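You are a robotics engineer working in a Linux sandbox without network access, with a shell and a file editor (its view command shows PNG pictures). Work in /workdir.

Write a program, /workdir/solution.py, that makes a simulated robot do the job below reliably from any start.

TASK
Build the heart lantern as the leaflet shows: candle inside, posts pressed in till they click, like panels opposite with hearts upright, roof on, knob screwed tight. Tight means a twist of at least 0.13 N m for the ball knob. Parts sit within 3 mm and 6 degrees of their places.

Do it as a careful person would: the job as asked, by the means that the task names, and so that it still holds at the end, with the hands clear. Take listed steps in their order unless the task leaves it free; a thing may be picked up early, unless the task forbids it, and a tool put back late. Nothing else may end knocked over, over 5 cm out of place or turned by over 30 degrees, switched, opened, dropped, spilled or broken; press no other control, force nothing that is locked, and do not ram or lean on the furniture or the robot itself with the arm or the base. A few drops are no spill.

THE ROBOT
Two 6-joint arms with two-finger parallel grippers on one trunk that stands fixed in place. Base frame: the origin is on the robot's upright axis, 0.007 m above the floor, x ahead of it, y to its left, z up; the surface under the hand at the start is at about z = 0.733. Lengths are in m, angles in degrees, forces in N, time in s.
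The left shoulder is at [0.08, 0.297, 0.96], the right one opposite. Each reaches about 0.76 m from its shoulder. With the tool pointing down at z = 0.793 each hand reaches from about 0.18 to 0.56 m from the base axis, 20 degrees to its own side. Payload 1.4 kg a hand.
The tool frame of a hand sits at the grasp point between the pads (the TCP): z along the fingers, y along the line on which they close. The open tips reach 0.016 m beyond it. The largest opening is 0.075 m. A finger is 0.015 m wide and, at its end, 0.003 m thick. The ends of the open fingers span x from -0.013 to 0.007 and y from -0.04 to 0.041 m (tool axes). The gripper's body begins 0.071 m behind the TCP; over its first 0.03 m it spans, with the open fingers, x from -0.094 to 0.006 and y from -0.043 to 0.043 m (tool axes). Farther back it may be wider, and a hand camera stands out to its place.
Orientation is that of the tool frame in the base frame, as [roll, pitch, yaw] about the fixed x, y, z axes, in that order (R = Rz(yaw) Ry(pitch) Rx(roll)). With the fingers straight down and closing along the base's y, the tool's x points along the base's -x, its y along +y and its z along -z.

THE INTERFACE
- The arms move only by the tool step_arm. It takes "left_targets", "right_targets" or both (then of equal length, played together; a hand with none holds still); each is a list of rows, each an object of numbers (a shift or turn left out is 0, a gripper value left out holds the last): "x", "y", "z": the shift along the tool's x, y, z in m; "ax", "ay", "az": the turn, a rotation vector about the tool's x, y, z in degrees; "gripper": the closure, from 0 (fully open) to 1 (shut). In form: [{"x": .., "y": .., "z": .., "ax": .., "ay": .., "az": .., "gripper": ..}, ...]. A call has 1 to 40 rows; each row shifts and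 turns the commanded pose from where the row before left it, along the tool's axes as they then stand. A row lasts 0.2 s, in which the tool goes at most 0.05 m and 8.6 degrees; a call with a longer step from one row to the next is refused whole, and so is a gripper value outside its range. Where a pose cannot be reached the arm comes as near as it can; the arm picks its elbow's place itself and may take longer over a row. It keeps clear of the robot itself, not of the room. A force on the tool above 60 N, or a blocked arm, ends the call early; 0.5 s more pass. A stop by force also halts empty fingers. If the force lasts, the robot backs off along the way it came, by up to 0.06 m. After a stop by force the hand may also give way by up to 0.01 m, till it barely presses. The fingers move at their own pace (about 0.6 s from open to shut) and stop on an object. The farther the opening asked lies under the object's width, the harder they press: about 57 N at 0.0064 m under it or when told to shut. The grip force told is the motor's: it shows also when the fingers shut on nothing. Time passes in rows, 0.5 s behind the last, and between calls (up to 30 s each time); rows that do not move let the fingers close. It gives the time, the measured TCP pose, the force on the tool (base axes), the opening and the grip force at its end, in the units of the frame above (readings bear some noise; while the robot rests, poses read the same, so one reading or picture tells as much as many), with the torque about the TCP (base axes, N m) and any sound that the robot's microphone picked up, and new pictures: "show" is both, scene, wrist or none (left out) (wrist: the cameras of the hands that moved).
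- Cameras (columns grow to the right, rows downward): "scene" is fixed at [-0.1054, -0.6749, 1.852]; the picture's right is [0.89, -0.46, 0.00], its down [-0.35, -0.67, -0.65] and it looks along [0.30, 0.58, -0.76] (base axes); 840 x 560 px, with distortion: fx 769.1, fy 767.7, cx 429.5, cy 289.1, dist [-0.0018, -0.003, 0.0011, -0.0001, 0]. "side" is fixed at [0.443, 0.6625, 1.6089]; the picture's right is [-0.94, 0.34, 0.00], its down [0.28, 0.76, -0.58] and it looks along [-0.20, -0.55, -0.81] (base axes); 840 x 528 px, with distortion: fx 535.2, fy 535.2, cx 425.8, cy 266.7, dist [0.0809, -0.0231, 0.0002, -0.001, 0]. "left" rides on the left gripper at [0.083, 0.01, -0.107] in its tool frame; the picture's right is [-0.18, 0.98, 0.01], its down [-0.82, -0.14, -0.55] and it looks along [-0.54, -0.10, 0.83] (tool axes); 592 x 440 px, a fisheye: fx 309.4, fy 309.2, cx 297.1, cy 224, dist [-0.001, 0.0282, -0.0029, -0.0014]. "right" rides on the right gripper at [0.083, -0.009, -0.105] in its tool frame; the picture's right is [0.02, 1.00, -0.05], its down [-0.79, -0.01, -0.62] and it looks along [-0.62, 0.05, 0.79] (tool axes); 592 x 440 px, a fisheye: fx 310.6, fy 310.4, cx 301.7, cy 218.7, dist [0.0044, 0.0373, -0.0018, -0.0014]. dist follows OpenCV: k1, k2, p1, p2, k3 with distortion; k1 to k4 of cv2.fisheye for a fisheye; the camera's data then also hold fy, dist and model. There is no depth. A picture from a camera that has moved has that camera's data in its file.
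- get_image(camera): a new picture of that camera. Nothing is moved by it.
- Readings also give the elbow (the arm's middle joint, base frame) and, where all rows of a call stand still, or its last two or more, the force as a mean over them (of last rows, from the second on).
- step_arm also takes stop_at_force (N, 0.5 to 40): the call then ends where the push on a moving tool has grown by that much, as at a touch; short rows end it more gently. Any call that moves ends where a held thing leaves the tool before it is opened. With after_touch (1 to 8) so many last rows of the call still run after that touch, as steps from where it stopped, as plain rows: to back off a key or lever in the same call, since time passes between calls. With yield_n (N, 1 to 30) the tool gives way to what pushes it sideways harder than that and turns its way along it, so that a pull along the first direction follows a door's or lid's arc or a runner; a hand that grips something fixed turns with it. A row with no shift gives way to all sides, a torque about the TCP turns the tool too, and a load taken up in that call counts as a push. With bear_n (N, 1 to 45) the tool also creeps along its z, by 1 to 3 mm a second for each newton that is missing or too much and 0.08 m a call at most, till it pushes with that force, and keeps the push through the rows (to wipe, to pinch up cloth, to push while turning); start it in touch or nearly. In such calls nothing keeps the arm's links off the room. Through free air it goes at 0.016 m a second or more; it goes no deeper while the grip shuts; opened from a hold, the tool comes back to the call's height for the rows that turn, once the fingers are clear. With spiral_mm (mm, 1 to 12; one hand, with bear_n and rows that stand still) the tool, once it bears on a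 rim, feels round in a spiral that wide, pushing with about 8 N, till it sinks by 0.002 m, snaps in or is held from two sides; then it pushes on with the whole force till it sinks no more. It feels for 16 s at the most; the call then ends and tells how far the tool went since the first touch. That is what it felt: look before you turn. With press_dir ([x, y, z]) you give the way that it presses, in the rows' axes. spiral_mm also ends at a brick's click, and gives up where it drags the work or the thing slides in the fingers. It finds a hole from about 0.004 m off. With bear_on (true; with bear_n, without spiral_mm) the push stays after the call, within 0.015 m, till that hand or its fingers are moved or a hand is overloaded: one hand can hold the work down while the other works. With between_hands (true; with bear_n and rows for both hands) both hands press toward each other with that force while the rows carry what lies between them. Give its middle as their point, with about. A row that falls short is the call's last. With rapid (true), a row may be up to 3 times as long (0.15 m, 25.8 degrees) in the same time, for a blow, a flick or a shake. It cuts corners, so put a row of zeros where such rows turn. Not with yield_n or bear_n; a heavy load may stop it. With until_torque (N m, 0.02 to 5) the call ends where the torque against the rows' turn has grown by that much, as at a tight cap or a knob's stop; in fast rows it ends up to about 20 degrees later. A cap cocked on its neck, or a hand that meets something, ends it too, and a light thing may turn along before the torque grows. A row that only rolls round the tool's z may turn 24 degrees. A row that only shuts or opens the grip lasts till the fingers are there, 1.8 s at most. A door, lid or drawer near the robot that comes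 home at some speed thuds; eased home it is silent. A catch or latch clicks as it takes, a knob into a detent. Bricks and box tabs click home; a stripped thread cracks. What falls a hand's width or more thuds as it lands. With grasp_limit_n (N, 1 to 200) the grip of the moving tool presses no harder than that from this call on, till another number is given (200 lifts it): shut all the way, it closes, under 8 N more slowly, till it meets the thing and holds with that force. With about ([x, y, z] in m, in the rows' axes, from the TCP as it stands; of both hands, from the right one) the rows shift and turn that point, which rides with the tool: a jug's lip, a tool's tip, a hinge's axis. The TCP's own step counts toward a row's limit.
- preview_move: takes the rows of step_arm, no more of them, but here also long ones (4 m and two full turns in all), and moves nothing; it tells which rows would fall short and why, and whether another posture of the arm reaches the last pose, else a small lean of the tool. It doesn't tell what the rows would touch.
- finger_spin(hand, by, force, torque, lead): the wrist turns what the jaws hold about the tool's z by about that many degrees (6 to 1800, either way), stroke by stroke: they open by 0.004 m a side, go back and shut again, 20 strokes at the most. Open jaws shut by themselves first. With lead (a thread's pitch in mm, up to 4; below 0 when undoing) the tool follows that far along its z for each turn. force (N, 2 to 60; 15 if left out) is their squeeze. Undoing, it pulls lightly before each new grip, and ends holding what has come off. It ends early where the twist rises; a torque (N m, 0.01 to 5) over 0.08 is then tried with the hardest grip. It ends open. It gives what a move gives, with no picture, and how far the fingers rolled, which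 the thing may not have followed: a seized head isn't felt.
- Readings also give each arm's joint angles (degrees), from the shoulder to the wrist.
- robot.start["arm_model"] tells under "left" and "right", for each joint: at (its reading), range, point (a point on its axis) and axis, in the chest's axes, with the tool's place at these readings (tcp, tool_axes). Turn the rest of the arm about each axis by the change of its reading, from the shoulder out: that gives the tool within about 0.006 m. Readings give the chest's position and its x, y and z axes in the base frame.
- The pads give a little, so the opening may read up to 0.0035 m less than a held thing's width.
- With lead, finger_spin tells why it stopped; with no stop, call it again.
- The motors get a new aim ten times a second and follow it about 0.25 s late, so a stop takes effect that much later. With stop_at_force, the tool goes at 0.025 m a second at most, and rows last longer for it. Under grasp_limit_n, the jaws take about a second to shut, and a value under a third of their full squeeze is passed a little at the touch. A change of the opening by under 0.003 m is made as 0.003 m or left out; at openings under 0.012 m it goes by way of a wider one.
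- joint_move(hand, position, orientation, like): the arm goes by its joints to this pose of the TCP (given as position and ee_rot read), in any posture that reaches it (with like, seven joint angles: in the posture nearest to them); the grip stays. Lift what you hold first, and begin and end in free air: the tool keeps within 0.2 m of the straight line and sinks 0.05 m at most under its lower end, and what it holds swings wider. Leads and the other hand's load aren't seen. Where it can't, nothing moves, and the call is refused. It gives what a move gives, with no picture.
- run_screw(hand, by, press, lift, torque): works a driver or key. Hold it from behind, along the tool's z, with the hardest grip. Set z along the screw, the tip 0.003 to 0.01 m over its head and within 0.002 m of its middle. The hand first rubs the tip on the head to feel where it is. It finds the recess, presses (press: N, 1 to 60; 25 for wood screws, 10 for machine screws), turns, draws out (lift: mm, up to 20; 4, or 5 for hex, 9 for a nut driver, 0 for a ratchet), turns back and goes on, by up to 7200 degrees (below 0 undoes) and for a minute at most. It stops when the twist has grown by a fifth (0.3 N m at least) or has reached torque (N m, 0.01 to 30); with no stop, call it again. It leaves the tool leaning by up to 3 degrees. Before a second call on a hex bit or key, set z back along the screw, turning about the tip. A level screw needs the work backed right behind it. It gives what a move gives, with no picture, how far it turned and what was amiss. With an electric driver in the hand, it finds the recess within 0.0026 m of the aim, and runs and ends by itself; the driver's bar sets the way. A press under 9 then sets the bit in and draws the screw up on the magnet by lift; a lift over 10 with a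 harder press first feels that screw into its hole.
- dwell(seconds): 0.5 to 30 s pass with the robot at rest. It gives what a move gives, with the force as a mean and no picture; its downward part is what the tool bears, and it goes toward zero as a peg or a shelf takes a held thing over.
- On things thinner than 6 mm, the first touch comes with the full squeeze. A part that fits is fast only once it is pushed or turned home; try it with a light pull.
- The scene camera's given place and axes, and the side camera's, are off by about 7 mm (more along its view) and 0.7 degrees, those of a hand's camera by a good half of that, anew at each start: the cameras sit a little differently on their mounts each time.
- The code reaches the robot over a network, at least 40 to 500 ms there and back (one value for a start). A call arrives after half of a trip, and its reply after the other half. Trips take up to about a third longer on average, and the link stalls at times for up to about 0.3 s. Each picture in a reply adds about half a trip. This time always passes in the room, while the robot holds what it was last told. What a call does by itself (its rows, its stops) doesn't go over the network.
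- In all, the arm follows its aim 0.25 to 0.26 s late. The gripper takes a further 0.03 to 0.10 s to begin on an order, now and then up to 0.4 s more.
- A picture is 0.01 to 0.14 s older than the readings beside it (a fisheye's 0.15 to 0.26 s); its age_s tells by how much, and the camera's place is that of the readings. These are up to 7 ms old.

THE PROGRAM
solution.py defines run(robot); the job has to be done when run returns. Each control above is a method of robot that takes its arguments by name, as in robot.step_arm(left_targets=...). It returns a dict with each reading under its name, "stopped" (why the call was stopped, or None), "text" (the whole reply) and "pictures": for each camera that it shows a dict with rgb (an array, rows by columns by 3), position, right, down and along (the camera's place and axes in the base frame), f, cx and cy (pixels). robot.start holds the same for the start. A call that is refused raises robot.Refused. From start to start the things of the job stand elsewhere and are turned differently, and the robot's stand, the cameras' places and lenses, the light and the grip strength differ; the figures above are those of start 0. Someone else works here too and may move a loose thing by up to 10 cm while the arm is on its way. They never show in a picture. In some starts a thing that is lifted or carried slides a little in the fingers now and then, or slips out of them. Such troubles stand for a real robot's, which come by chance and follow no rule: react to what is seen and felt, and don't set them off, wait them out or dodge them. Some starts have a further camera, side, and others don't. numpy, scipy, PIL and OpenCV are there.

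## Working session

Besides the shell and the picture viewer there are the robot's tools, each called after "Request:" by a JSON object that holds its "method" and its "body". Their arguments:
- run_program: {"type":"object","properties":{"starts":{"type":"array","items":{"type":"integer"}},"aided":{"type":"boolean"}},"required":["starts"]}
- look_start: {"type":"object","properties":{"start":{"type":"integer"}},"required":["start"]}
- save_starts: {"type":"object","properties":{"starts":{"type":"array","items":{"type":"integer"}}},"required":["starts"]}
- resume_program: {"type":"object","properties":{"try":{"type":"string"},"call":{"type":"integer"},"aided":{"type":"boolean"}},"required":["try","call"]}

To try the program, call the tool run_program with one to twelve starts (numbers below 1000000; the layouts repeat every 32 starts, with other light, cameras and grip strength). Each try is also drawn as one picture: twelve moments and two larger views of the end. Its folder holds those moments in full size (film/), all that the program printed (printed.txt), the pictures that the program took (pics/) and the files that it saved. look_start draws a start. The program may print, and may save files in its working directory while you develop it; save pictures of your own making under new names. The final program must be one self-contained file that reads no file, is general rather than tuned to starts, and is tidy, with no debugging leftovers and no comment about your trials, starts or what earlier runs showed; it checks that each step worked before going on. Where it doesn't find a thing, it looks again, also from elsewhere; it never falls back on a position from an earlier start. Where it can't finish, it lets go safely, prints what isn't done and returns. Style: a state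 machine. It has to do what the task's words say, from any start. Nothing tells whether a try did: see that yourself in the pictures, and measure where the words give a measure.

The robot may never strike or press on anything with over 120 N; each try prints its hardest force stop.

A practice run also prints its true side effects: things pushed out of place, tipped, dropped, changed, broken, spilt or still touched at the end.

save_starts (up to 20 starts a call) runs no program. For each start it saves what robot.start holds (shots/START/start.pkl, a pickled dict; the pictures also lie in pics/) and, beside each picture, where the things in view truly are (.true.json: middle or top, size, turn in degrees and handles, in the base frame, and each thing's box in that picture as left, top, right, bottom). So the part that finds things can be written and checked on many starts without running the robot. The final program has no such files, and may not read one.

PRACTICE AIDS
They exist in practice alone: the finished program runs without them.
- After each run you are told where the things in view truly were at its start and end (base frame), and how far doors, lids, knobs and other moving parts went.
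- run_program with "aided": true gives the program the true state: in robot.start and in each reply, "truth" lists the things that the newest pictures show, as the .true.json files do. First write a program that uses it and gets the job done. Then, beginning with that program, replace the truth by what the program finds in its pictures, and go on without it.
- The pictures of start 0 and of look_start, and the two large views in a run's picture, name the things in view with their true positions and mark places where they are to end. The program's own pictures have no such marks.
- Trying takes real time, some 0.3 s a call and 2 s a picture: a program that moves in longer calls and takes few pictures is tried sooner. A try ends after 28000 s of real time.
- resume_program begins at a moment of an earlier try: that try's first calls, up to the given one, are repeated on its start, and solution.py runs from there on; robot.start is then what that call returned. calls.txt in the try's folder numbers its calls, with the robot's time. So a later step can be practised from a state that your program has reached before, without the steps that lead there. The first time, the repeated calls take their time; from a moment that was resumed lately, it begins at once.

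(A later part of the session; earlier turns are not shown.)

```bash
cd /workdir && cat src/50_world.py
```

```text
# ---------------------------------------------------------------- what is known

KIT = (BASE, CANDLE, *[POST] * 4, *PANELS * 2, ROOF, KNOB, POST_RACK, PANEL_RACK)
TABLE = grid(np.arange(0.13, 0.76, 0.005), np.arange(-0.66, 0.66, 0.005), (0,))
PLATFORM = Box(pose(), (-0.1, -0.41, 0.79), (0.164, 0.41, 0.868))
TORSO = [Box(PLATFORM.frame, -PLATFORM.half, PLATFORM.half, pad=2 * MM),
         Box(pose(), (-0.11, -0.06, 0.8), (0.02, 0.06, 1.7)),
         *(Box(pose((0.08, y, 0)), (0, 0, 0.87), (0.015, 0, 1.06), pad=0.05) for y in (0.297, -0.297))]
ROUGH_LEVEL = 0.748
RECOGNISED = 0.35  # the least likeness of a part that is found
FALL_DOUBT = 0.08  # how much more of it a fallen part needs, which has many more poses to match by chance
DOUBTFUL, CONFIRMED, SURE = 0.45, 0.55, 0.85  # shares of a part's edges that lie on edges in the pictures


class Part:
    """A thing of the kit. Its pose counts from its holder (an arm's tool, the base or a rack), if any."""

    def __init__(self, shape, columns):
        self.shape, self.columns = shape, columns
        self.forget()

    def forget(self):
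        self.pose = self.holder = self.seat = None
        self.axis = Z  # the ball knob looks the same however it has rolled; this is its axis within its pose
        self.fast = self.shape not in (POST, KNOB)  # a post has yet to click, the knob to be tightened

    def clicked(self):
        return self.shape is POST and self.fast


class Moment:
    """Pictures, and how both arms stood when they were taken."""

    def __init__(self, arms, pictures):
        self.pictures = pictures
        self.angles = {arm: arm.angles for arm in arms}
        self.gaps = {arm: arm.gap for arm in arms}
        self.play = {arm: np.zeros(6) for arm in arms}


class World:
    """One joint estimate of the kit's scale, the arms' errors and the parts' poses."""

    def __init__(self, arms):
        self.arms = arms
        count = len(ERROR_MEAN)
        self.columns = {arm: slice(1 + k * count, 1 + (k + 1) * count) for k, arm in enumerate(arms)}
        first = 1 + 2 * count
        self.parts = [Part(shape, slice(first + 6 * k, first + 6 * k + 6)) for k, shape in enumerate(KIT)]
        self.base = self.parts[0]
        self.scale = 1.0
        self.errors = {arm: ERROR_MEAN.copy() for arm in arms}
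        self.first_doubt = np.diag(np.r_[0.06, ERROR_SIZE, ERROR_SIZE, np.full(6 * len(KIT), 0.01)] ** 2)
        self.doubt = self.first_doubt.copy()
        self.level = ROUGH_LEVEL
        self.board = None
        self.fences = []
        self.surveyed = False

    def known(self):
        return [part for part in self.parts if part.pose is not None]

    def kind(self, *shapes):
        return [part for part in self.parts if part.shape in shapes]

    def rack(self, part):
        """The rack for this kind of part, if there is one and it has been found."""
        return next((rack for rack in self.known() if rack.shape is RACKS.get(part.shape)), None)

    def assembly(self, carrier):
        """The shape of a part together with all that stand on it."""
        shape = copy.deepcopy(carrier.shape)
        for part in self.known():
            if part.holder is carrier:
                shape.include(part.shape, part.pose / (1, 1, 1, self.scale * MM))
        return shape

    def locate(self, place):
        return place.frame if place.seat is None else self.base.pose @ place.frame

    def hand(self, arm, moment=None):
        angles, play = (moment.angles[arm], moment.play[arm]) if moment else (arm.angles, arm.play)
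        return arm.true_pose(angles, self.errors[arm], play)

    def place(self, part, moment=None):
        if part.holder in self.arms:
            return self.hand(part.holder, moment) @ part.pose
        return part.holder.pose @ part.pose if part.holder else part.pose

    def reading_for(self, arm, tool, rounds=3):
        """What the arm has to read for its tool to be truly there."""
        reading = tool
        for _ in range(rounds):
            angles = arm.solve(reading)[0]
            reading = tool @ inverse(arm.true_pose(angles, self.errors[arm], arm.play)) @ arm.forward(angles)
        return reading

    def load(self, arm):
        """The part that the arm holds, or None."""
        return next((part for part in self.parts if part.holder is arm), None)

    def command_for(self, arm, reading, force=0.0):
        """The command under which the soft arm carries its load at this reading and presses down with the force."""
        angles, part = arm.solve(reading)[0], self.load(arm)
        heights = arm.true_pose(angles[..., None, :] + np.eye(7, 6) * 0.01, self.errors[arm])[..., 2, 3]
        sag = (heights[..., 6:] - heights[..., :6]) / (0.01 * DEG) / STIFFNESS
        force = np.asarray(force)[..., None] - (part.shape.weight * self.scale ** 3 if part else 0)
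        return reading @ inverse(arm.forward(angles)) @ arm.forward(angles + force * sag)

    def put(self, part, frame, steps, holder=None):
        """Takes a part to be at this pose, whatever was known of it."""
        part.pose, part.holder = frame, holder
        self.doubt[part.columns] = self.doubt[:, part.columns] = 0
        self.loosen(part, steps)

    def loosen(self, part, steps):
        self.doubt[part.columns, part.columns] += steps @ steps.T + 1e-10 * np.eye(6)

    def part_boxes(self, part, frame):
        size = self.scale * MM
        return [Box(frame, *np.multiply(solid, size), part.shape.pad * size) for solid in part.shape.solids]

    def blockers(self, moment, but=None):
        boxes = [PLATFORM]
        for arm in self.arms:
            boxes += arm.boxes(moment.angles[arm], self.hand(arm, moment), moment.gaps[arm])
        for part in self.known():
            if but is None or but not in (part, part.holder):
                boxes += self.part_boxes(part, self.place(part, moment))
        return boxes

    def views(self, moments, but=None):
        """The moments' pictures, each with its camera's pose and the depth to all known things but one."""
        for moment in moments:
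            boxes = self.blockers(moment, but)
            for picture in moment.pictures:
                picture.camera = self.hand(picture.arm, moment) @ picture.arm.mount
                picture.block(boxes)
        return [picture for moment in moments for picture in moment.pictures]

    def fit(self, moments, reaches=(6, 4, 3, 2, 2), hints=None):
        """Updates the estimate so that the parts' edges fall on those in the pictures.

        Each round looks for edges within its reach, in pixels. With hints (for each picture,
        a pose in its camera's axes) the base is drawn toward those instead.
        Returns for each part the share of its visible edges that agree with the pictures (1 if it is hidden).
        """
        size = len(self.doubt)
        prior = block_diag(np.linalg.inv(self.doubt), np.diag(np.tile(JOINT_PLAY ** -2.0, 2 * len(moments))))
        plays = {key: slice(size + 6 * k, size + 6 * k + 6)
                 for k, key in enumerate(itertools.product(moments, self.arms))}
        moved = np.r_[np.zeros(size), np.concatenate([moment.play[arm] for moment, arm in plays])]
        for reach in reaches:
            curvature, pull = prior.copy(), -prior @ moved
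            hits = {part: [] for part in self.parts}
            for moment in moments:
                holders = {arm: self.hand_rates(arm, moment, plays[moment, arm], len(moved)) for arm in self.arms}
                holders[None] = pose(), 0
                holders.update({part: (part.pose, lever(part.pose[:3, 3]) @ np.eye(len(moved))[part.columns])
                                for part in self.known() if part.shape in CARRIERS})
                for part, rates, misses, weights, chain, agree in self.evidence(moment, holders, reach, hints):
                    curvature += chain.T @ (rates.T * weights @ rates) @ chain
                    pull += chain.T @ (rates.T @ (weights * misses))
                    hits[part].extend(agree)
            step = np.linalg.solve(curvature, pull)
            moved += step
            self.scale += step[0]
            for arm in self.arms:
                self.errors[arm] = self.errors[arm] + step[self.columns[arm]]
            for part in self.known():
                part.pose = nudged(part.pose, step[part.columns])
            for (moment, arm), columns in plays.items():
                moment.play[arm] = moved[columns].copy()
        self.doubt = np.linalg.inv(curvature)[:size, :size]
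        self.doubt = (self.doubt + self.doubt.T) / 2
        for part in self.parts:
            if part.holder in hits:
                hits[part.holder] += hits[part]
        self.hits = hits
        return {part: np.mean(agree) if len(agree) >= 10 else 1 for part, agree in hits.items()}

    def hand_rates(self, arm, moment, play_columns, width):
        """The hand's pose, and its step about the base frame's origin for each unknown."""
        trials = self.errors[arm] + np.r_[np.zeros((1, len(ERROR_MEAN))), np.eye(len(ERROR_MEAN)) * 1e-5]
        tools = arm.true_pose(moment.angles[arm], trials, moment.play[arm])
        rates = np.zeros((6, width))
        rates[:, self.columns[arm]] = lever(tools[0, :3, 3]) @ offset(tools[0], tools[1:]).T / 1e-5
        rates[:, play_columns] = rates[:, self.columns[arm]][:, :6]
        return tools[0], rates

    def visible(self, moment, picture):
        """For each part in sight: which of its edges show, and their points and directions in the camera's axes."""
        camera, lens, parts = self.hand(picture.arm, moment) @ picture.arm.mount, picture.lens, self.known()
        outlines = [outline(part.shape.edges, self.scale, inverse(camera) @ self.place(part, moment)) for part in parts]
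        points = np.concatenate([points for points, _, _ in outlines])
        free = free_depth(self.blockers(moment), camera[:3, 3], rotate(camera, unit(points))) > length(points) - 2 * MM
        free &= lens.shows(points, lens.pixels(points))
        free = np.split(free, np.cumsum([len(part.shape.edges) for part in parts]))
        for part, (points, directions, facing), seen in zip(parts, outlines, free):
            seen = seen & facing
            if seen.sum() >= 6:
                yield part, seen, points[seen].astype(float), directions[seen]

    def align(self, moment):
        """Tries each arm's joints a little off their readings, till its picture roughly fits what is on the table."""
        for picture in moment.pictures:
            arm, plays = picture.arm, moment.play[picture.arm][None]
            camera = self.hand(arm, moment) @ arm.mount
            edges = np.vstack([np.zeros((0, 6))] + [np.c_[carry(camera, points), rotate(camera, directions)]
                                                    for part, _, points, directions in self.visible(moment, picture)
                                                    if part.holder not in self.arms])
            if len(edges) < 40:
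                continue
            edges = np.float32(edges[::len(edges) // 200 + 1])
            for count in range(5):
                jitter = RANDOM.standard_normal((150, 6)) * 0.35 * 0.65 ** count
                plays = np.r_[plays, np.resize(plays, (150, 6)) + jitter]
                inward = np.float32(inverse(arm.true_pose(moment.angles[arm], self.errors[arm], plays) @ arm.mount))
                match, seen = picture.edge_match(carry(inward, edges[:, :3]), rotate(inward, edges[:, 3:]))
                scores = (match * seen).sum(1) / (seen.sum(1) + 1) - 0.1 * length(plays)
                plays = plays[np.argsort(-scores)[:8]]
            if scores.max() > 0.4:
                moment.play[arm] = plays[0]
            picture.aligned = scores.max(), length(plays[0])

    def evidence(self, moment, holders, reach, hints):
        """For each part in each picture: its edges' misses, and how they hang on the unknowns."""
        for picture in moment.pictures:
            tool, camera_rates = holders[picture.arm]
            camera, lens = tool @ picture.arm.mount, picture.lens
            for part, seen, points, directions in self.visible(moment, picture):
                parent, parent_rates = holders[part.holder]
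                frame = parent @ part.pose
                pixels = lens.pixels(points)
                normals = unit(lens.pixels(points + directions * 1e-4) - pixels)[:, ::-1] * (-1, 1)
                slopes = np.stack([((lens.pixels(points + axis * 1e-5) - pixels) * normals).sum(1) / 1e-5
                                   for axis in camera[:3, :3]], 1)
                if hints:
                    hinted = lens.pixels(outline(part.shape.edges, 1, hints[picture])[0][seen])
                    misses, contrast = ((hinted - pixels) * normals).sum(1), 4
                else:
                    misses, contrast = picture.nearest_edges(pixels, normals, reach)
                weights = (np.minimum(contrast / 10, 1) ** 2 / (1 + (4 * misses / reach) ** 2)
                           / (0.4 ** 2 + (0.4 * MM * length(slopes)) ** 2))
                arms = rotate(frame, part.shape.edges[seen, :3] * MM)
                growth = (carry(camera, points) - frame[:3, 3]) / self.scale
                rates = np.c_[slopes, np.cross(frame[:3, 3] + arms * self.scale, slopes), (growth * slopes).sum(1)]
                chain = np.r_[parent_rates - camera_rates, np.eye(1, camera_rates.shape[1])]
                chain[:6, part.columns] = lever(frame[:3, 3]) @ np.kron(np.eye(2), parent[:3, :3])
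                agree = (np.abs(misses) < 0.6 + 0.2 * MM * length(slopes)) & (contrast > 2.5)
                yield part, rates, misses, weights, chain, agree

    def saved(self, moment):
        return self.scale, dict(self.errors), self.doubt.copy(), dict(moment.play), [part.pose for part in self.parts]

    def restore(self, saved, moment):
        self.scale, self.errors, self.doubt, moment.play, poses = map(copy.copy, saved)
        for part, frame in zip(self.parts, poses):
            part.pose = frame

    def update(self, moment, watched):
        """Takes in new pictures; watched gives, for the parts that matter now, how they may have moved.

        Returns those of them that are not there.
        """
        for arm in self.arms:
            self.doubt[self.columns[arm], self.columns[arm]] += np.diag((0.01 * ERROR_SIZE) ** 2)
        for part in self.known():
            self.loosen(part, watched.get(part, spread((0.2, 0.2, 0.05), (0.01, 0.01, 0.1))))
        self.align(moment)
        before = self.saved(moment)
        agreement = self.fit([moment])
        missing = []
        for part, steps in watched.items():
            part.score = agreement[part], 0
            present = agreement[part] > SURE
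            for width in (4, 12):
                if present:
                    break
                frame, fitted = self.place(part, moment), self.saved(moment)
                parent = frame @ inverse(part.pose)
                other, score = search(self.assembly(part), self.scale, frame[None],
                                      width * np.kron(np.eye(2), parent[:3, :3]) @ steps,
                                      self.views([moment], but=part), rounds=6 + width // 3)
                self.restore(before, moment)
                part.pose = inverse(parent) @ other
                self.loosen(part, width / 2 * steps)
                jumped = self.saved(moment)
                second = self.fit([moment], (4, 3, 2, 2))
                part.score = agreement[part], second[part], score, width
                if second[part] > agreement[part] + 0.05:
                    before, agreement = jumped, second
                else:
                    self.restore(fitted, moment)
                present = agreement[part] > DOUBTFUL and (part.shape in CARRIERS or score > RECOGNISED - 0.1)
            if not present:
                missing.append(part)
        if missing:
            self.restore(before, moment)
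        for arm in self.arms:
            arm.play = moment.play[arm]
        if self.base.holder is None:
            self.level = self.base.pose[2, 3]
        return missing

    def calibrate(self, moments):
        """Finds the base in each picture by itself, and from that the arms' errors."""
        found = {}
        for moment in moments:
            picture, = self.views([moment])
            frame = detect(BASE, 1, TABLE + Z * self.level, [picture], tilt=1.5)[0]
            steps = spread(1.5, 1.5)
            steps[:3, 2] = (frame[:3, 3] - picture.camera[:3, 3]) * 0.04
            frame, score = search(BASE, 1, frame[None], steps, [picture])
            if score > RECOGNISED:
                found[moment] = frame
        if len(found) < 4:
            raise Setback("the base is not in sight")
        frames = np.array(list(found.values()))
        middle = frames[length(frames[:, None, :2, 3] - frames[:, :2, 3]).sum(1).argmin()]
        hints = {}
        for moment, frame in found.items():
            if length(frame[:2, 3] - middle[:2, 3]) < 0.08:
                frame = frame @ turned(Z, 90 * np.round((heading(middle) - heading(frame)) / 90))
                hints[moment.pictures[0]] = inverse(moment.pictures[0].camera) @ frame
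        moments = [moment for moment in found if moment.pictures[0] in hints]
        self.put(self.base, pose((*middle[:2, 3], self.level)) @ turned(Z, heading(middle)),
                 spread((40, 40, 10), (0, 0, 10)))
        doubt = self.doubt.copy()
        self.fit(moments, (400, 100, 30, 10, 10), hints)
        self.doubt = doubt.copy()
        self.fit(moments, (8, 5, 3, 2))
        self.doubt = doubt
        self.level = self.base.pose[2, 3]

    def confirm(self, moments):
        """Forgets the parts that new pictures do not show where they were."""
        for moment in moments:
            self.align(moment)
        for part in self.known():
            if part.holder is None:
                self.loosen(part, spread((2, 2, 0.3), (part.shape.wobble, part.shape.wobble, 1.5)))
        before = self.saved(moments[0])
        agreement = self.fit(moments)
        self.restore(before, moments[0])
        say('CONFIRM', *[f'{p.shape.name[:2]}{"*" * (p.holder is self.base)}{agreement[p] * 100:.0f}' for p in self.known()])
        if self.base.pose is None or (agreement[self.base] < DOUBTFUL and self.base.holder is None):
            self.find_base(moments)
            agreement.update({part: 1 for part in self.parts if part.holder is self.base})
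        gone = [part for part in self.parts[1:] if part.holder not in self.arms
                and agreement[part] < (CONFIRMED if part.seat is None else DOUBTFUL / 2)]
        for part in self.parts:
            if part in gone or part.holder in gone:
                part.forget()

    def find_base(self, moments):
        """Finds the base anew, with all that is built on it."""
        base, shape = self.base, self.assembly(self.base)
        pictures = self.views(moments, but=base)
        found = [detect(shape, self.scale, TABLE + Z * self.level, pictures)]
        if base.pose is not None:
            frame, score = search(shape, self.scale, base.pose[None], spread((8, 8, 1), (0, 0, 4)), pictures, rounds=9)
            found.append((frame, score + 0.02))
        frame, score = max(found, key=lambda pair: pair[1])
        say('BASE', [round(s, 2) for f, s in found], base.pose is not None and mmdeg(offset(base.pose, frame)))
        self.put(base, frame, spread(3, (0.1, 0.1, 2)))

    def find_on_base(self, part, moments, places):
        """Looks for a part in these places and on its way down into them."""
        seeds = np.concatenate([raised(self.locate(place), np.arange(0, place.depth + 6 * MM, 3 * MM))
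                                for place in places])
        turns = part.shape is not KNOB
        frame, score = search(part.shape, self.scale, seeds, spread(2, 3 * turns), self.views(moments))
        say('ONBASE', round(score, 2))
        if score > RECOGNISED:
            self.put(part, inverse(self.base.pose) @ frame, spread(2, 2 * turns), self.base)

    def find(self, part, moments, spots, may_have_fallen):
        """Looks for a part that stands loose on one of the spots, or has fallen there or on the base."""
        shape, pictures = part.shape, self.views(moments)
        taken = [self.part_boxes(other, self.place(other))[0] for other in self.known()
                 if {shape, other.shape}.isdisjoint(RACKS.values())]
        spots, floor = spots + Z * self.level, Z * 8 * MM * (shape in RACKS)
        for box in taken:
            spots = spots[box.distance(spots + floor + Z * 10 * MM) > APART]
        found = [detect(shape, self.scale, spots + floor, pictures, taken=taken)]
        if may_have_fallen and shape in FALLS:
            top = grid(*[np.arange(-BASE_HALF, BASE_HALF, 8)] * 2, (BASE_TOP,)) * self.scale * MM
            for ground in (spots, carry(self.place(self.base), top)):
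                frame, score = detect_fallen(shape, self.scale, ground, pictures, taken)
                found.append((frame, score - FALL_DOUBT))
        frame, score = max(found, key=lambda pair: pair[1])
        part.score = score
        len(found) > 1 and say('   lying', shape.name, [round(float(s), 2) for f, s in found], (frame @ pose(Z * self.scale * (.066 if shape is POST else .041)))[:3, 3].round(3) * 1000, round(lean(frame)))
        foot = carry(frame, [Z * 10 * MM])
        if score > RECOGNISED - 0.1 * (shape in CARRIERS) and all(box.distance(foot) > 3 * MM for box in taken):
            self.put(part, frame, spread(4, (2.5 * shape.wobble, 2.5 * shape.wobble, 4)))

    def find_hole(self, knob, moments):
        """Takes the held knob's axis from where its hole is seen, or else from where it may be hidden."""
        votes = 0.01 * WAYS[:, :3, 2] @ knob.axis
        for moment in moments:
            for picture in self.views([moment], but=knob):
                frame, score = search(KNOB, self.scale, self.place(knob, moment)[None], spread(3, 0), [picture])
                votes += hole_votes(self.scale, frame, picture) * (score > RECOGNISED)
                say('   ball', picture.arm.name, round(score, 2), mmdeg(offset(self.place(knob, moment), frame))[:3], hole_votes(self.scale, frame, picture).max().round(2))
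        say('HOLE', knob.axis, WAYS[votes.argmax(), :3, 2], lean(WAYS[votes.argmax()]).round(), votes.max().round(2))
        knob.axis = WAYS[votes.argmax(), :3, 2]

    def find_board(self, moments):
        """The board that the kit lies on, as a flat box whose x points away from the robot."""
        blue = evidence_at("board", TABLE + Z * self.level, self.views(moments)) > 0.5
        mask = np.uint8(blue | (length(TABLE - self.place(self.base)[:3, 3] * (1, 1, 0)) < BASE_HALF * MM))
        mask = cv2.morphologyEx(mask.reshape(len(np.unique(TABLE[:, 0])), -1), cv2.MORPH_OPEN, np.ones((4, 4)))
        middle, size, angle = cv2.minAreaRect(np.float32(TABLE[mask.ravel() > 0, :2]))
        quarters = round(angle / 90)
        half = np.r_[np.roll(size, quarters), 0] / 2
        self.board = Box(pose((*middle, self.level)) @ turned(Z, angle - 90 * quarters), -half, half)

    def find_loose(self, moments, may_have_fallen=False):
        """Finds the board and every part whose place is not known."""
        self.find_board(moments)
        near = TABLE[self.board.distance(TABLE + Z * self.level) < 0.04]
        for spots, part in itertools.product((near, TABLE), self.parts):
            if part.pose is None:
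                self.find(part, moments, spots, may_have_fallen)
        self.fit(moments, (6, 5, 4, 3, 2, 2))
        loose = [part for part in self.known() if part.holder is None]
        far = max([self.board.half[0]] + [(self.board.inward @ part.pose)[0, 3] for part in loose]) + 0.06
        self.fences = [Box(self.board.frame @ pose(X * far) @ turned(Y, 36), (0, -0.6, 0), (0.3, 0.6, 0.33))]
        for part in loose:
            self.settle(part, part.pose)
        self.surveyed = True

    def settle(self, part, frame):
        """Takes a part to stand at this pose: on the table, or in its rack and then moving with that."""
        rack, tilt = self.rack(part), part.shape.wobble
        if rack and lean(frame) < 45 and self.part_boxes(rack, rack.pose)[0].distance(frame[None, :3, 3]) < 4 * MM:
            self.put(part, inverse(rack.pose) @ frame, spread(1, (tilt, tilt, 2)), rack)
        elif part.holder:
            self.put(part, frame, spread(1, (tilt, tilt, 1)))
        if part is self.base:
            self.level = frame[2, 3]


def calibrate_camera(arm, pictures):
    """Takes the camera's place on the hand, and its white balance, from the wide open fingers."""
    picture = Picture(arm, np.mean([picture.rgb for picture in pictures], 0).astype(np.uint8))
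    steps = spread(3, 0.2, arm.mount[:3, 3])
    frame = search(FINGERS, 1, pose(grid(*[np.arange(-9, 10, 1.5) * MM] * 3)), steps / 4, [picture])[0]

    def pixels(numbers, ahead=0.0):
        points = (FINGERS.edges[:, :3] + FINGERS.edges[:, 3:6] * ahead) * MM
        return arm.lens.pixels(carry(inverse(arm.mount) @ nudged(pose(), steps @ numbers), points))

    numbers = np.linalg.solve(steps, offset(pose(), frame))
    for reach in (4, 3, 2, 2):
        here = pixels(numbers)
        normals = unit(pixels(numbers, 0.1) - here)[:, ::-1] * (-1, 1)
        misses, contrast = picture.nearest_edges(here, normals, reach)
        weights = 3 * np.minimum(contrast / 10, 1) ** 2 / (1 + (4 * misses / reach) ** 2)
        rates = np.array([((pixels(numbers + step) - here) * normals).sum(1) / 0.01 for step in np.eye(6) * 0.01])
        numbers += np.linalg.solve(rates * weights @ rates.T + np.eye(6), rates @ (weights * misses) - numbers)
    arm.mount = inverse(nudged(pose(), steps @ numbers)) @ arm.mount
    backs = grid((8,), (-48, -45, -42, 42, 45, 48), np.arange(-54, -34, 3)) * MM
    arm.lens.white = np.median(picture.sample(picture.tint, carry(inverse(arm.mount), backs))[0], 0)[:2]
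```

```bash
cd /workdir && cat src/65_plan.py; cat dev/x_drop.py
```

```text
# ---------------------------------------------------------------- planning

ORDER = ((CANDLE,), (POST,), PANELS, (ROOF,), (KNOB,))
HOVER = 0.025
WALL_TOP = BASE_TOP - TENON + POST_TOP
FIRST_STROKE = 60  # degrees by which the knob is turned onto its thread before it is let go
HOPELESS = -10.0  # the merit of a step that cannot be made; an easy one has about 0
DETOUR = 1.2  # the merit that setting a thing down on the way has to gain


class Handling:
    """How a kind of part is held and where it goes, in mm.

    grip: the height on the part at which the pads hold it; pad: the x and z of that point in tool
    axes; width: what the fingers close on; slack: how much wider they open; hover: how far over its
    grasp the hand is clear of the part; clear: the lift that frees it from where it stands;
    tilts: how far the hand may lean on it, back and forward; seat: its first place in the base;
    count: its places, each a quarter turn on; depth: how far it slides into them; foot: the half
    size of what enters first; push: the force in N with which it may have to be pressed there;
    shortfalls: by how much less the fingers may reach over it where room is scarce.
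    """

    def __init__(self, grip, pad, width, slack, hover, clear, tilts, seat=(0, 0, 0), count=1, depth=0, foot=(0, 0),
                 push=0, shortfalls=(0,)):
        self.grip, self.width, self.slack, self.hover, self.clear = grip, width, slack, hover, clear
        self.seat, self.count, self.depth, self.foot, self.push = seat, count, depth, foot, push
        self.tilts, self.shortfalls = grid(np.arange(tilts[0], tilts[1] + 1, 5), shortfalls).T
        self.pads = (np.outer(pad[0], X) + np.outer(pad[1] + self.shortfalls, Z)) * MM

    def opening(self, scale):
        return min((self.width * scale + self.slack) * MM, FULL_GAP)


HANDLING = {
    BASE: Handling(RING_TOP - 1.5, (0.5, 13), 2 * RING_RADIUS, 20, 35, 20, (-15, 35), foot=(BASE_HALF, BASE_HALF)),
    CANDLE: Handling(42, (-3, 3), 44, 16, 68, 25, (-180, 175), (0, 0, BASE_TOP + 1), 1, 6, (16, 16),
                     shortfalls=(0, 10, 18)),
    POST: Handling(118, (-1, 0), 20, 18, 45, 30, (-120, 120), (SOCKET_SPAN, SOCKET_SPAN, BASE_TOP - TENON), 4, TENON,
                   (6, 6), push=21),
    PINK_PANEL: Handling(106, (0, 0), 4, 12, 42, 40, (-60, 60), (0, SOCKET_SPAN, BASE_TOP), 4, WALL_TOP - BASE_TOP,
                         (44, 2), shortfalls=(0, 8)),
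    ROOF: Handling(54, (-2, 6), 36, 22, 45, 25, (-20, 45), (0, 0, WALL_TOP - SKIRT), 1, SKIRT, (66, 66)),
    KNOB: Handling(KNOB_MIDDLE, (-2.5, 7.5), 30, 18, 42, 25, (-180, 175), (0, 0, WALL_TOP - SKIRT + THREAD_TOP), 1,
                   STUD_TOP - THREAD_TOP, (8, 8)),
}
HANDLING[GREY_PANEL] = HANDLING[PINK_PANEL]
# A knob that has rolled is set down with the hand leaning otherwise than when it was taken.
ROLLING = copy.copy(HANDLING[KNOB])
# A post that lies on its side is taken with the very tips of the fingers.
FALLEN = {POST: Handling(100, (-1, 11), 20, 18, 55, 30, (-120, 120), foot=(6, 6)), CANDLE: HANDLING[CANDLE]}
# A post that slides in the pads before it clicks is held with its top against the palm.
PALM_TILTS = np.arange(5, 46, 5) * DEG
PALM = Handling(POST_TOP, (-8 - 36 * np.tan(PALM_TILTS), 10 * np.sin(PALM_TILTS) - 63), 20, 20, 95, 0, (5, 45), push=51)


def like_turns(shape):
    """The turns about a part's axis that leave it looking the same."""
    return turned(Z, np.arange(0, 360, shape.period or 15))


class Place:
    """Where a part is to go: a numbered seat (its pose counts from the base), or a spot on the table."""

    def __init__(self, frame, depth=0.0, seat=None):
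        self.frame, self.depth, self.seat = frame, depth, seat


class Step:
    """One part's way to a place; grasp is the tool's pose on the part."""

    def __init__(self, world, part, arm, grasp, place, merit, handling):
        self.world, self.part, self.arm, self.handling = world, part, arm, handling
        self.grasp, self.place, self.merit = grasp, place, merit
        self.width, self.opening = handling.width * world.scale * MM, handling.opening(world.scale)
        self.hover = handling.hover * MM
        self.clear = (handling.clear + handling.depth * (part.holder is world.base)) * MM
        self.corners = grid((1, -1), (1, -1), (0,)) * (*handling.foot, 0) * world.scale * MM

    def source(self, height=0.0):
        """The tool's pose this high over its grasp. A post is turned square to its socket, where it would jam askew."""
        part = self.part
        skew = (heading(part.pose) + 45) % 90 - 45 if part.shape is POST and part.holder else 0
        return withdrawn(self.world.place(part) @ turned(Z, -skew) @ self.grasp, height)

    def goal(self, height=0.0):
        """The part's pose when it is this high over its place."""
        return raised(self.world.locate(self.place), height)

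    def tool(self, height=0.0):
        """The tool's pose that takes the held part there."""
        return self.goal(height) @ inverse(self.part.pose)


class Planner:
    """Chooses arms, grasps and places that can be reached with room to spare."""

    def __init__(self, world, mover):
        self.world, self.mover = world, mover

    def grasps(self, part, handling):
        """The tool's poses on a part, by turn and tilt. A part that is held keeps its grasp."""
        grasps = pose(Z * handling.grip * self.world.scale * MM) @ pointing(0, handling.tilts) @ pose(-handling.pads)
        if part.holder in self.world.arms and handling is HANDLING[part.shape]:
            grasps[:] = inverse(part.pose)
        return like_turns(part.shape)[:, None] @ grasps

    def ease(self, part, frame, rise=0.0, boxes=(), handling=None):
        """By arm, turn and tilt: how easily a hand holds the part at this pose, and gets clear above it."""
        world, handling = self.world, handling or HANDLING[part.shape]
        grasps = self.grasps(part, handling)
        tools, middle = (frame @ grasps).reshape(-1, 4, 4), (frame @ pose(Z * handling.grip * MM))[:3, 3]
        boxes = self.mover.obstacles(but=[part]) + list(boxes)
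        eases = np.full((2, len(tools)), HOPELESS)
        for ease, arm in zip(eases, world.arms):
            balls = arm.hand_balls(handling.opening(world.scale))
            balls = balls[balls[:, 2] < handling.pads[0, 2] - 8 * MM] if part.shape in (BASE, KNOB) else balls
            alive = np.flatnonzero((lean(tools) > 115) & (arm.solve(tools)[1] > -12))
            ease[alive] = 0
            for tool in self.mover.shunned:
                ease[alive] -= 1.5 * (length(offset(tool, tools) * (25, 25, 5, 6, 6, 6))[alive] < 1)
            for height in (max(handling.hover * MM, rise + HOVER), 0):
                if len(alive):
                    lifted = withdrawn(tools[alive], height)
                    angles, margins = arm.solve(world.reading_for(arm, lifted, rounds=1))
                    room, within = np.full(len(alive), -1.0), margins > (-1 if height > handling.hover * MM else 2)
                    room[within] = self.mover.room(arm, angles[within], balls, boxes, lifted[within])
                    here = (-np.maximum(1 - margins / 12, 0) ** 2 - 0.8 * np.maximum(2 - margins, 0)
                            - 2 * np.maximum(1 - room / 0.012, 0) ** 2 - 4 * (room < MM))
                    hidden = PLATFORM.depth(middle, (lifted @ arm.mount)[:, :3, 3] - middle) < 1
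                    ease[alive] = np.where(room > -SLACK, np.minimum(ease[alive], here) - 0.4 * hidden, HOPELESS)
                    alive = alive[room > -SLACK]
        return eases.reshape(2, *grasps.shape[:2])

    def pick_ease(self, part, boxes=()):
        """The same where the part is now."""
        world, handling = self.world, HANDLING[part.shape]
        if part.holder not in world.arms:
            return self.ease(part, world.place(part), handling.depth * MM * (part.holder is world.base), boxes)
        eases = np.full((2, *self.grasps(part, handling).shape[:2]), HOPELESS)
        eases[world.arms.index(part.holder), 0] = 0
        return eases

    def place_ease(self, part, place, boxes=(), handling=None):
        """The same at a place, with the turning or pressing that is to be done there."""
        frame, handling = self.world.locate(place), handling or HANDLING[part.shape]
        eases = self.ease(part, frame, place.depth, boxes, handling)
        if place.seat is not None and part.shape is KNOB:
            strokes = np.minimum.accumulate([np.roll(eases, count, 1) for count in range(10)])
            return strokes[FIRST_STROKE // 15] + 0.1 * strokes.mean(0)
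        if place.seat is not None and handling.push:
            tools = frame @ self.grasps(part, handling)
            for arm, ease in zip(self.world.arms, eases):
                alive = ease > HOPELESS
                for share in (0.55, 0.7, 0.85, 1) if alive.any() else ():
                    bearable = self.mover.bearable(arm, tools[alive], share * handling.push)
                    ease[alive] -= 0.015 * handling.push * ~bearable
            if handling is not PALM:
                eases += 2 * max(self.place_ease(part, Place(place.frame, 0, place.seat), boxes, PALM).max(), -3)
        return eases

    def step(self, part, pick, place, ease, handling=None):
        """The best step for a part, given how easily it is picked and how easily it is placed."""
        handling = handling or HANDLING[part.shape]
        merits = pick.max(1) + ease.max(1) - np.minimum(((handling.tilts - 15) / 60) ** 2, 1) - handling.shortfalls / 25
        side, tilt = np.unravel_index(merits.argmax(), merits.shape)
        first, second = pick[side, :, tilt].argmax(), ease[side, :, tilt].argmax()
        place = Place(place.frame @ like_turns(part.shape)[second - first], place.depth, place.seat)
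        return Step(self.world, part, self.world.arms[side], self.grasps(part, handling)[first, tilt], place,
                    max(merits.max(), HOPELESS), handling)

    def palm_step(self, post):
        place = Place(post.pose, 0, post.seat)
        ease = self.place_ease(post, place, handling=PALM) - (PALM.tilts / 50) ** 2
        step = self.step(post, ease, place, ease, PALM)
        if step.merit == HOPELESS:
            raise Setback("no arm can press the post with its palm")
        say('PLAN palm', step.arm.name, 'seat', place.seat, 'tilt', round(180 - lean(step.grasp)), round(step.merit, 2))
        return step

    def seats(self, shape):
        handling, size = HANDLING[shape], self.world.scale * MM
        return [Place(turned(Z, 90 * seat) @ pose(np.multiply(handling.seat, size)), handling.depth * size, seat)
                for seat in range(handling.count)]

    def free_seats(self, parts):
        return [place for place in self.seats(parts[0].shape) if all(part.seat != place.seat for part in parts)]

    def schemes(self, parts, picks, crowded=False):
        """Each way to share out the free seats among the loose parts, like parts opposite, as a list of steps.

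        If crowded, each seat is rated as if it were the last one to be filled.
        """
        world, places, steps = self.world, self.free_seats(parts), {}
        loose = [part for part in parts if part.seat is None]
        for place in places:
            boxes = [box for other in places if crowded and other is not place
                     for box in world.part_boxes(loose[0], world.locate(other))]
            ease = self.place_ease(loose[0], place, boxes)
            steps.update({(part, place.seat): self.step(part, picks[part], place, ease) for part in loose})
        for seats in itertools.permutations(place.seat for place in places):
            shapes = {part.seat: part.shape for part in parts} | {seat: part.shape for part, seat in zip(loose, seats)}
            if all(shapes[seat] is shapes[(seat + 2) % len(parts)] for seat in seats):
                yield [steps[pair] for pair in zip(loose, seats)]

    def free_spots(self, parts, radius, count, boxes=()):
        """Spots on the board near the robot, some way apart, with this much room from the boxes and all other parts."""
        world = self.world
        spots = TABLE + Z * world.level
        inside = world.board.half[:2] - np.abs(carry(world.board.inward, spots)[:, :2])
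        spots = spots[(inside.min(1) > radius) & (spots[:, 0] > 0.2 + radius)]
        boxes = [*boxes] + [world.part_boxes(other, world.place(other))[0]
                            for other in world.known() if other not in parts]
        room = np.min([box.distance(spots * (1, 1, 0) + Z * box.frame[2, 3]) for box in boxes], 0) - radius
        spots, room = spots[room > 0.025], room[room > 0.025]
        chosen = []
        for spot in spots[np.argsort(length(spots[:, :2] - (0.35, 0.05)) - 2 * np.minimum(room, 0.07))]:
            if len(chosen) < count and all(length(spot - other) > 0.06 for other in chosen):
                chosen.append(spot)
        return chosen

    def prospects(self, picks):
        """The summed merit of all steps, with the base where it is now taken to be."""
        total = 0
        for shapes in ORDER:
            parts = self.world.kind(*shapes)
            if parts[0] not in picks:
                continue
            schemes = self.schemes(parts, picks, crowded=POST in shapes)
            merit = max(sum(step.merit for step in scheme) for scheme in schemes)
            if len(parts) == 1 and merit < -DETOUR:
                merit = max(merit, self.place_ease(parts[0], self.seats(shapes[0])[0]).max() - DETOUR)
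            total += merit
        return total

    def base_step(self):
        """A step that takes the empty base to where it is much easier to build on, or None. The knob may give way."""
        world, base, (knob,) = self.world, self.world.base, self.world.kind(KNOB)
        picks = {part: self.pick_ease(part) for part in world.known() if part.shape in HANDLING}
        best, best_merit = None, self.prospects(picks) + 2 * DETOUR
        say('PROSPECTS', round(best_merit - 2 * DETOUR, 1))
        radius, poses = 1.2 * BASE_HALF * world.scale * MM, (base.pose, knob.pose)
        spots = [(spot, 0) for spot in self.free_spots([base], radius, 5)]
        spots += [(spot, 2 * DETOUR) for spot in self.free_spots([base, knob], radius, 2)]
        for (spot, cost), yaw in itertools.product(spots, (0, 22.5, 45, 67.5)):
            if best_merit < -DETOUR - cost:
                place = Place(pose(spot) @ turned(Z, yaw))
                base.pose, knob.pose = place.frame, None
                step = self.step(base, picks[base], place, self.place_ease(base, place))
                merit = 3 * step.merit + self.prospects(picks) - cost
                if merit > best_merit:
                    best, best_merit = step, merit
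        base.pose, knob.pose = poses
        say('   best', round(best_merit, 1))
        return best

    def slots(self, part):
        """The places in the rack for this kind of part."""
        rack, size = self.world.rack(part), self.world.scale * MM
        if rack is None:
            return []
        pitch, floor, depth = (60, 9, TENON) if part.shape is POST else (55, 8, 20)
        frames = rack.pose @ pose(grid(np.arange(-1.5, 2) * pitch, (0,), (floor,)) * size) @ turned(Z, 90)
        return [Place(frame, depth * size) for frame in frames]

    def urgency(self, part):
        """First comes a part that is held, then one astray on the base, then a panel that a jolt would topple."""
        if part.holder in (*self.world.arms, self.world.base):
            return 100 if part.holder is self.world.base else 200
        slotted = any(length((slot.frame - self.world.place(part))[:3, 3]) <= 0.015 for slot in self.slots(part))
        return 2 * (part.shape in PANELS and not slotted)

    def resting_places(self, part, boxes=()):
        """Where a part can be set down to be taken anew."""
        if part.shape in RACKS:
            others = [other for other in self.world.known() if other not in (part, self.world.rack(part))]
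            return [slot for slot in self.slots(part)
                    if all(length((slot.frame - self.world.place(other))[:3, 3]) > 0.02 for other in others)]
        radius = 0.095 if part.shape in (BASE, ROOF) else 0.035
        return [Place(pose(spot) @ turned(Z, yaw)) for spot in self.free_spots([part], radius, 8, boxes)
                for yaw in range(0, part.shape.period or 1, 30)]

    def detour(self, part, seat, least_merit, boxes=()):
        """The best step to a resting place from which the part gets to its seat, if both together have that merit."""
        loose = Part(part.shape, None) if part.holder in self.world.arms else part
        best, pick, final = None, self.pick_ease(part), self.place_ease(loose, seat)
        for place in self.resting_places(part, boxes):
            step = self.step(part, pick, place, self.place_ease(part, place, boxes))
            merit = step.merit + self.step(loose, self.place_ease(loose, place, boxes), place, final).merit
            if merit > least_merit:
                best, least_merit = step, merit
        return best

    def opening_step(self, base_may_move):
        """A step that readies the table before the building begins, or None.

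        The base goes to a better spot if there is one, and before that the roof or the knob comes
        out of a corner that the lantern would close off.
        """
        world, size = self.world, self.world.scale * MM
        base_step = self.base_step() if base_may_move else None
        stand = base_step.goal() if base_step else world.base.pose
        lantern = [Box(stand, np.multiply((-70, -70, 0), size), np.multiply((70, 70, WALL_TOP), size), 0.015)]
        for part in world.kind(ROOF, KNOB):
            seat, = self.seats(part.shape)
            if part.pose is not None:
                in_the_way = base_step and lantern[0].distance(world.place(part)[None, :3, 3]) < 0.01
                later = HOPELESS if in_the_way else self.pick_ease(part, lantern).max()
                step = later < -DETOUR and self.detour(part, Place(stand @ seat.frame), later + DETOUR / 2, lantern)
                if step or in_the_way:
                    step and say('PLAN', part.shape.name, step.arm.name, 'seat', None, 'tilt', round(180 - lean(step.grasp)), round(step.merit, 2))
                    return step
            lantern += world.part_boxes(part, stand @ seat.frame)
        return base_step

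    def parking_step(self, part):
        """A step that sets a held part down out of the way, or None."""
        steps = [self.step(part, self.pick_ease(part), place, self.place_ease(part, place))
                 for place in self.resting_places(part)]
        return max((step for step in steps if step.merit > HOPELESS), key=lambda step: step.merit, default=None)

    def righting_step(self, knob):
        """A step that sets a rolled knob down with its hole turned as far toward the table as the hand can lean."""
        pick, grasps, holds = self.pick_ease(knob), self.grasps(knob, HANDLING[KNOB]), self.grasps(knob, ROLLING)
        leans = np.arccos(np.clip(knob.axis @ grasps[..., :3, :3] @ holds[0, :, 2, :3].T, -1, 1)) / DEG
        steps = []
        for place in self.resting_places(knob):
            ease = self.place_ease(knob, place, handling=ROLLING)
            merits = pick[..., None] + ease.max(1)[:, None, None] - leans / 30 + 10 * np.mean(ease > -1) - 1
            side, turn, first, last = np.unravel_index(merits.argmax(), merits.shape)
            frame = raised(place.frame, MM) @ holds[ease[side, :, last].argmax(), last] @ inverse(grasps[turn, first])
            steps.append(Step(self.world, knob, self.world.arms[side], grasps[turn, first], Place(frame), merits.max(),
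                              HANDLING[KNOB]))
        best = max(steps, key=lambda step: step.merit, default=None)
        if best is None or best.merit <= HOPELESS:
            raise Setback("no arm can turn the knob upright")
        say('RIGHTING', best.arm.name, best.goal()[:2, 3], 'tilt', round(180 - lean(best.grasp)), round(180 - lean(best.goal() @ best.grasp)), rotate(best.goal(), knob.axis), round(best.merit, 2))
        return best

    def raising_step(self, part):
        """A step that stands a fallen part up or, if there is little room for that, lays it elsewhere; or None."""
        handling, scale = FALLEN[part.shape], self.world.scale
        stands = {place: self.place_ease(part, place, handling=handling) for place in self.resting_places(part)}

        def raisings(ease):
            return [self.step(part, ease, place, stands[place], handling) for place in stands]

        pick = self.ease(part, part.pose, handling=handling)
        middles = np.reshape(self.free_spots([part], 0.05, 4), (-1, 3)) + Z * FALLS[part.shape][0] * scale * MM
        options = [(step.merit, step) for step in raisings(pick)]
        for frame in fallen(part.shape, scale, middles, np.arange(0, 360, 45)):
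            ease = self.ease(part, frame, handling=handling)
            step = self.step(part, pick, Place(frame), ease, handling)
            options += [(step.merit + raising.merit, step) for raising in raisings(ease)]
        merit, best = max(options, key=lambda option: option[0], default=(HOPELESS, None))
        best and say('RAISING', part.shape.name, best.arm.name, best.goal()[:3, 3], 'lean', round(lean(best.goal())), 'tilt', round(180 - lean(best.grasp)), round(best.merit, 2), round(merit, 2))
        return best if merit > HOPELESS else None

    def stroke(self, knob):
        """The arm, and the tool's poses on the knob, for the longest easy clockwise stroke."""
        ease, tilts = self.ease(knob, self.world.place(knob)), HANDLING[KNOB].tilts
        runs = np.minimum.accumulate([np.roll(ease, count, 1) for count in range(13)])
        merits = runs + np.log(np.arange(13) + 0.01)[:, None, None, None] - np.abs(tilts - 11) / 10
        count, side, first, tilt = np.unravel_index(merits.argmax(), merits.shape)
        say('STROKE', side, 15 * count, tilts[tilt], runs[count, side, first, tilt])
        return self.world.arms[side], self.grasps(knob, HANDLING[KNOB])[first, tilt], 15 * count

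    def next_step(self, parts):
        """The easiest next step for parts of one kind, such that the others can follow."""
        if parts[0].axis[2] < np.cos(15 * DEG):
            return self.righting_step(*parts)
        world, options = self.world, []
        picks = late_picks = {part: self.pick_ease(part) for part in parts if part.seat is None}
        if len(picks) > 1:
            boxes = [box for place in self.free_seats(parts) for box in world.part_boxes(parts[0], world.locate(place))]
            late_picks = {part: picks[part] if part.holder is world.base else self.pick_ease(part, boxes)
                          for part in picks}
        for now, last in zip(self.schemes(parts, picks), self.schemes(parts, late_picks, crowded=len(picks) > 1)):
            total = sum(step.merit for step in now + last)
            options += [(total + step.merit - late.merit + self.urgency(step.part)
                         + HOPELESS * (step.merit == HOPELESS), step) for step, late in zip(now, last)]
        best = max(options, key=lambda option: option[0])[1]
        part = best.part
        if best.merit < -DETOUR:
            best = self.detour(part, best.place, best.merit + DETOUR) or best
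        if best.merit == HOPELESS:
            raise Setback(f"no arm can bring the {part.shape.name} to its place")
        say('PLAN', part.shape.name, best.arm.name, 'seat', best.place.seat, 'tilt', round(180 - lean(best.grasp)), round(best.merit, 2))
        return best
# practice only: lets a carried part fall part way along its travel
_s=int(os.getcwd().split('start')[-1])
DROPS,UNTIL=({CANDLE:[1],POST:[1,6]},PANELS) if _s<=3021 else ({ROOF:[1],KNOB:[1]},()) if _s<=3024 else ({PINK_PANEL:[2]},(ROOF,))
_rng=np.random.default_rng(); _count={}; _follow=Mover.follow; _line_up=Job.line_up; _armed=[]
def line_up(self):
    s=self.step.part.shape; s=PINK_PANEL if s in PANELS else s; _count[s]=_count.get(s,0)+1
    _armed[:]=[self.step.arm]*(_count[s] in DROPS.get(s,()))
    return _line_up(self)
def follow(self,arm,commands,gap=None):
    if arm in _armed:
        _armed.clear(); n=max(1,int(len(commands)*_rng.uniform(.3,1))); say('INJECT',self.world.load(arm).shape.name,n,len(commands),(commands[n-1]@self.world.load(arm).pose)[:3,3]*1000)
        _follow(self,arm,commands[:n]); _follow(self,arm,(list(commands[n:])+[commands[-1]]*2)[:2],arm.gap+.008); _follow(self,arm,[arm.command]*4); _follow(self,arm,[arm.command]*4,0)
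        raise Setback('injected drop')
    return _follow(self,arm,commands,gap)
Job.line_up=line_up; Mover.follow=follow; _choose=Job.choose
def choose(self):
    if len(self.setbacks)>MOST_SETBACKS or self.undone() and self.undone()[0].shape in UNTIL: say('REACHED'); return None
    return _choose(self)
Job.choose=choose
MOST_SETBACKS=6
def _run(robot):
    job=Job(robot); drive(job,job.survey)
```

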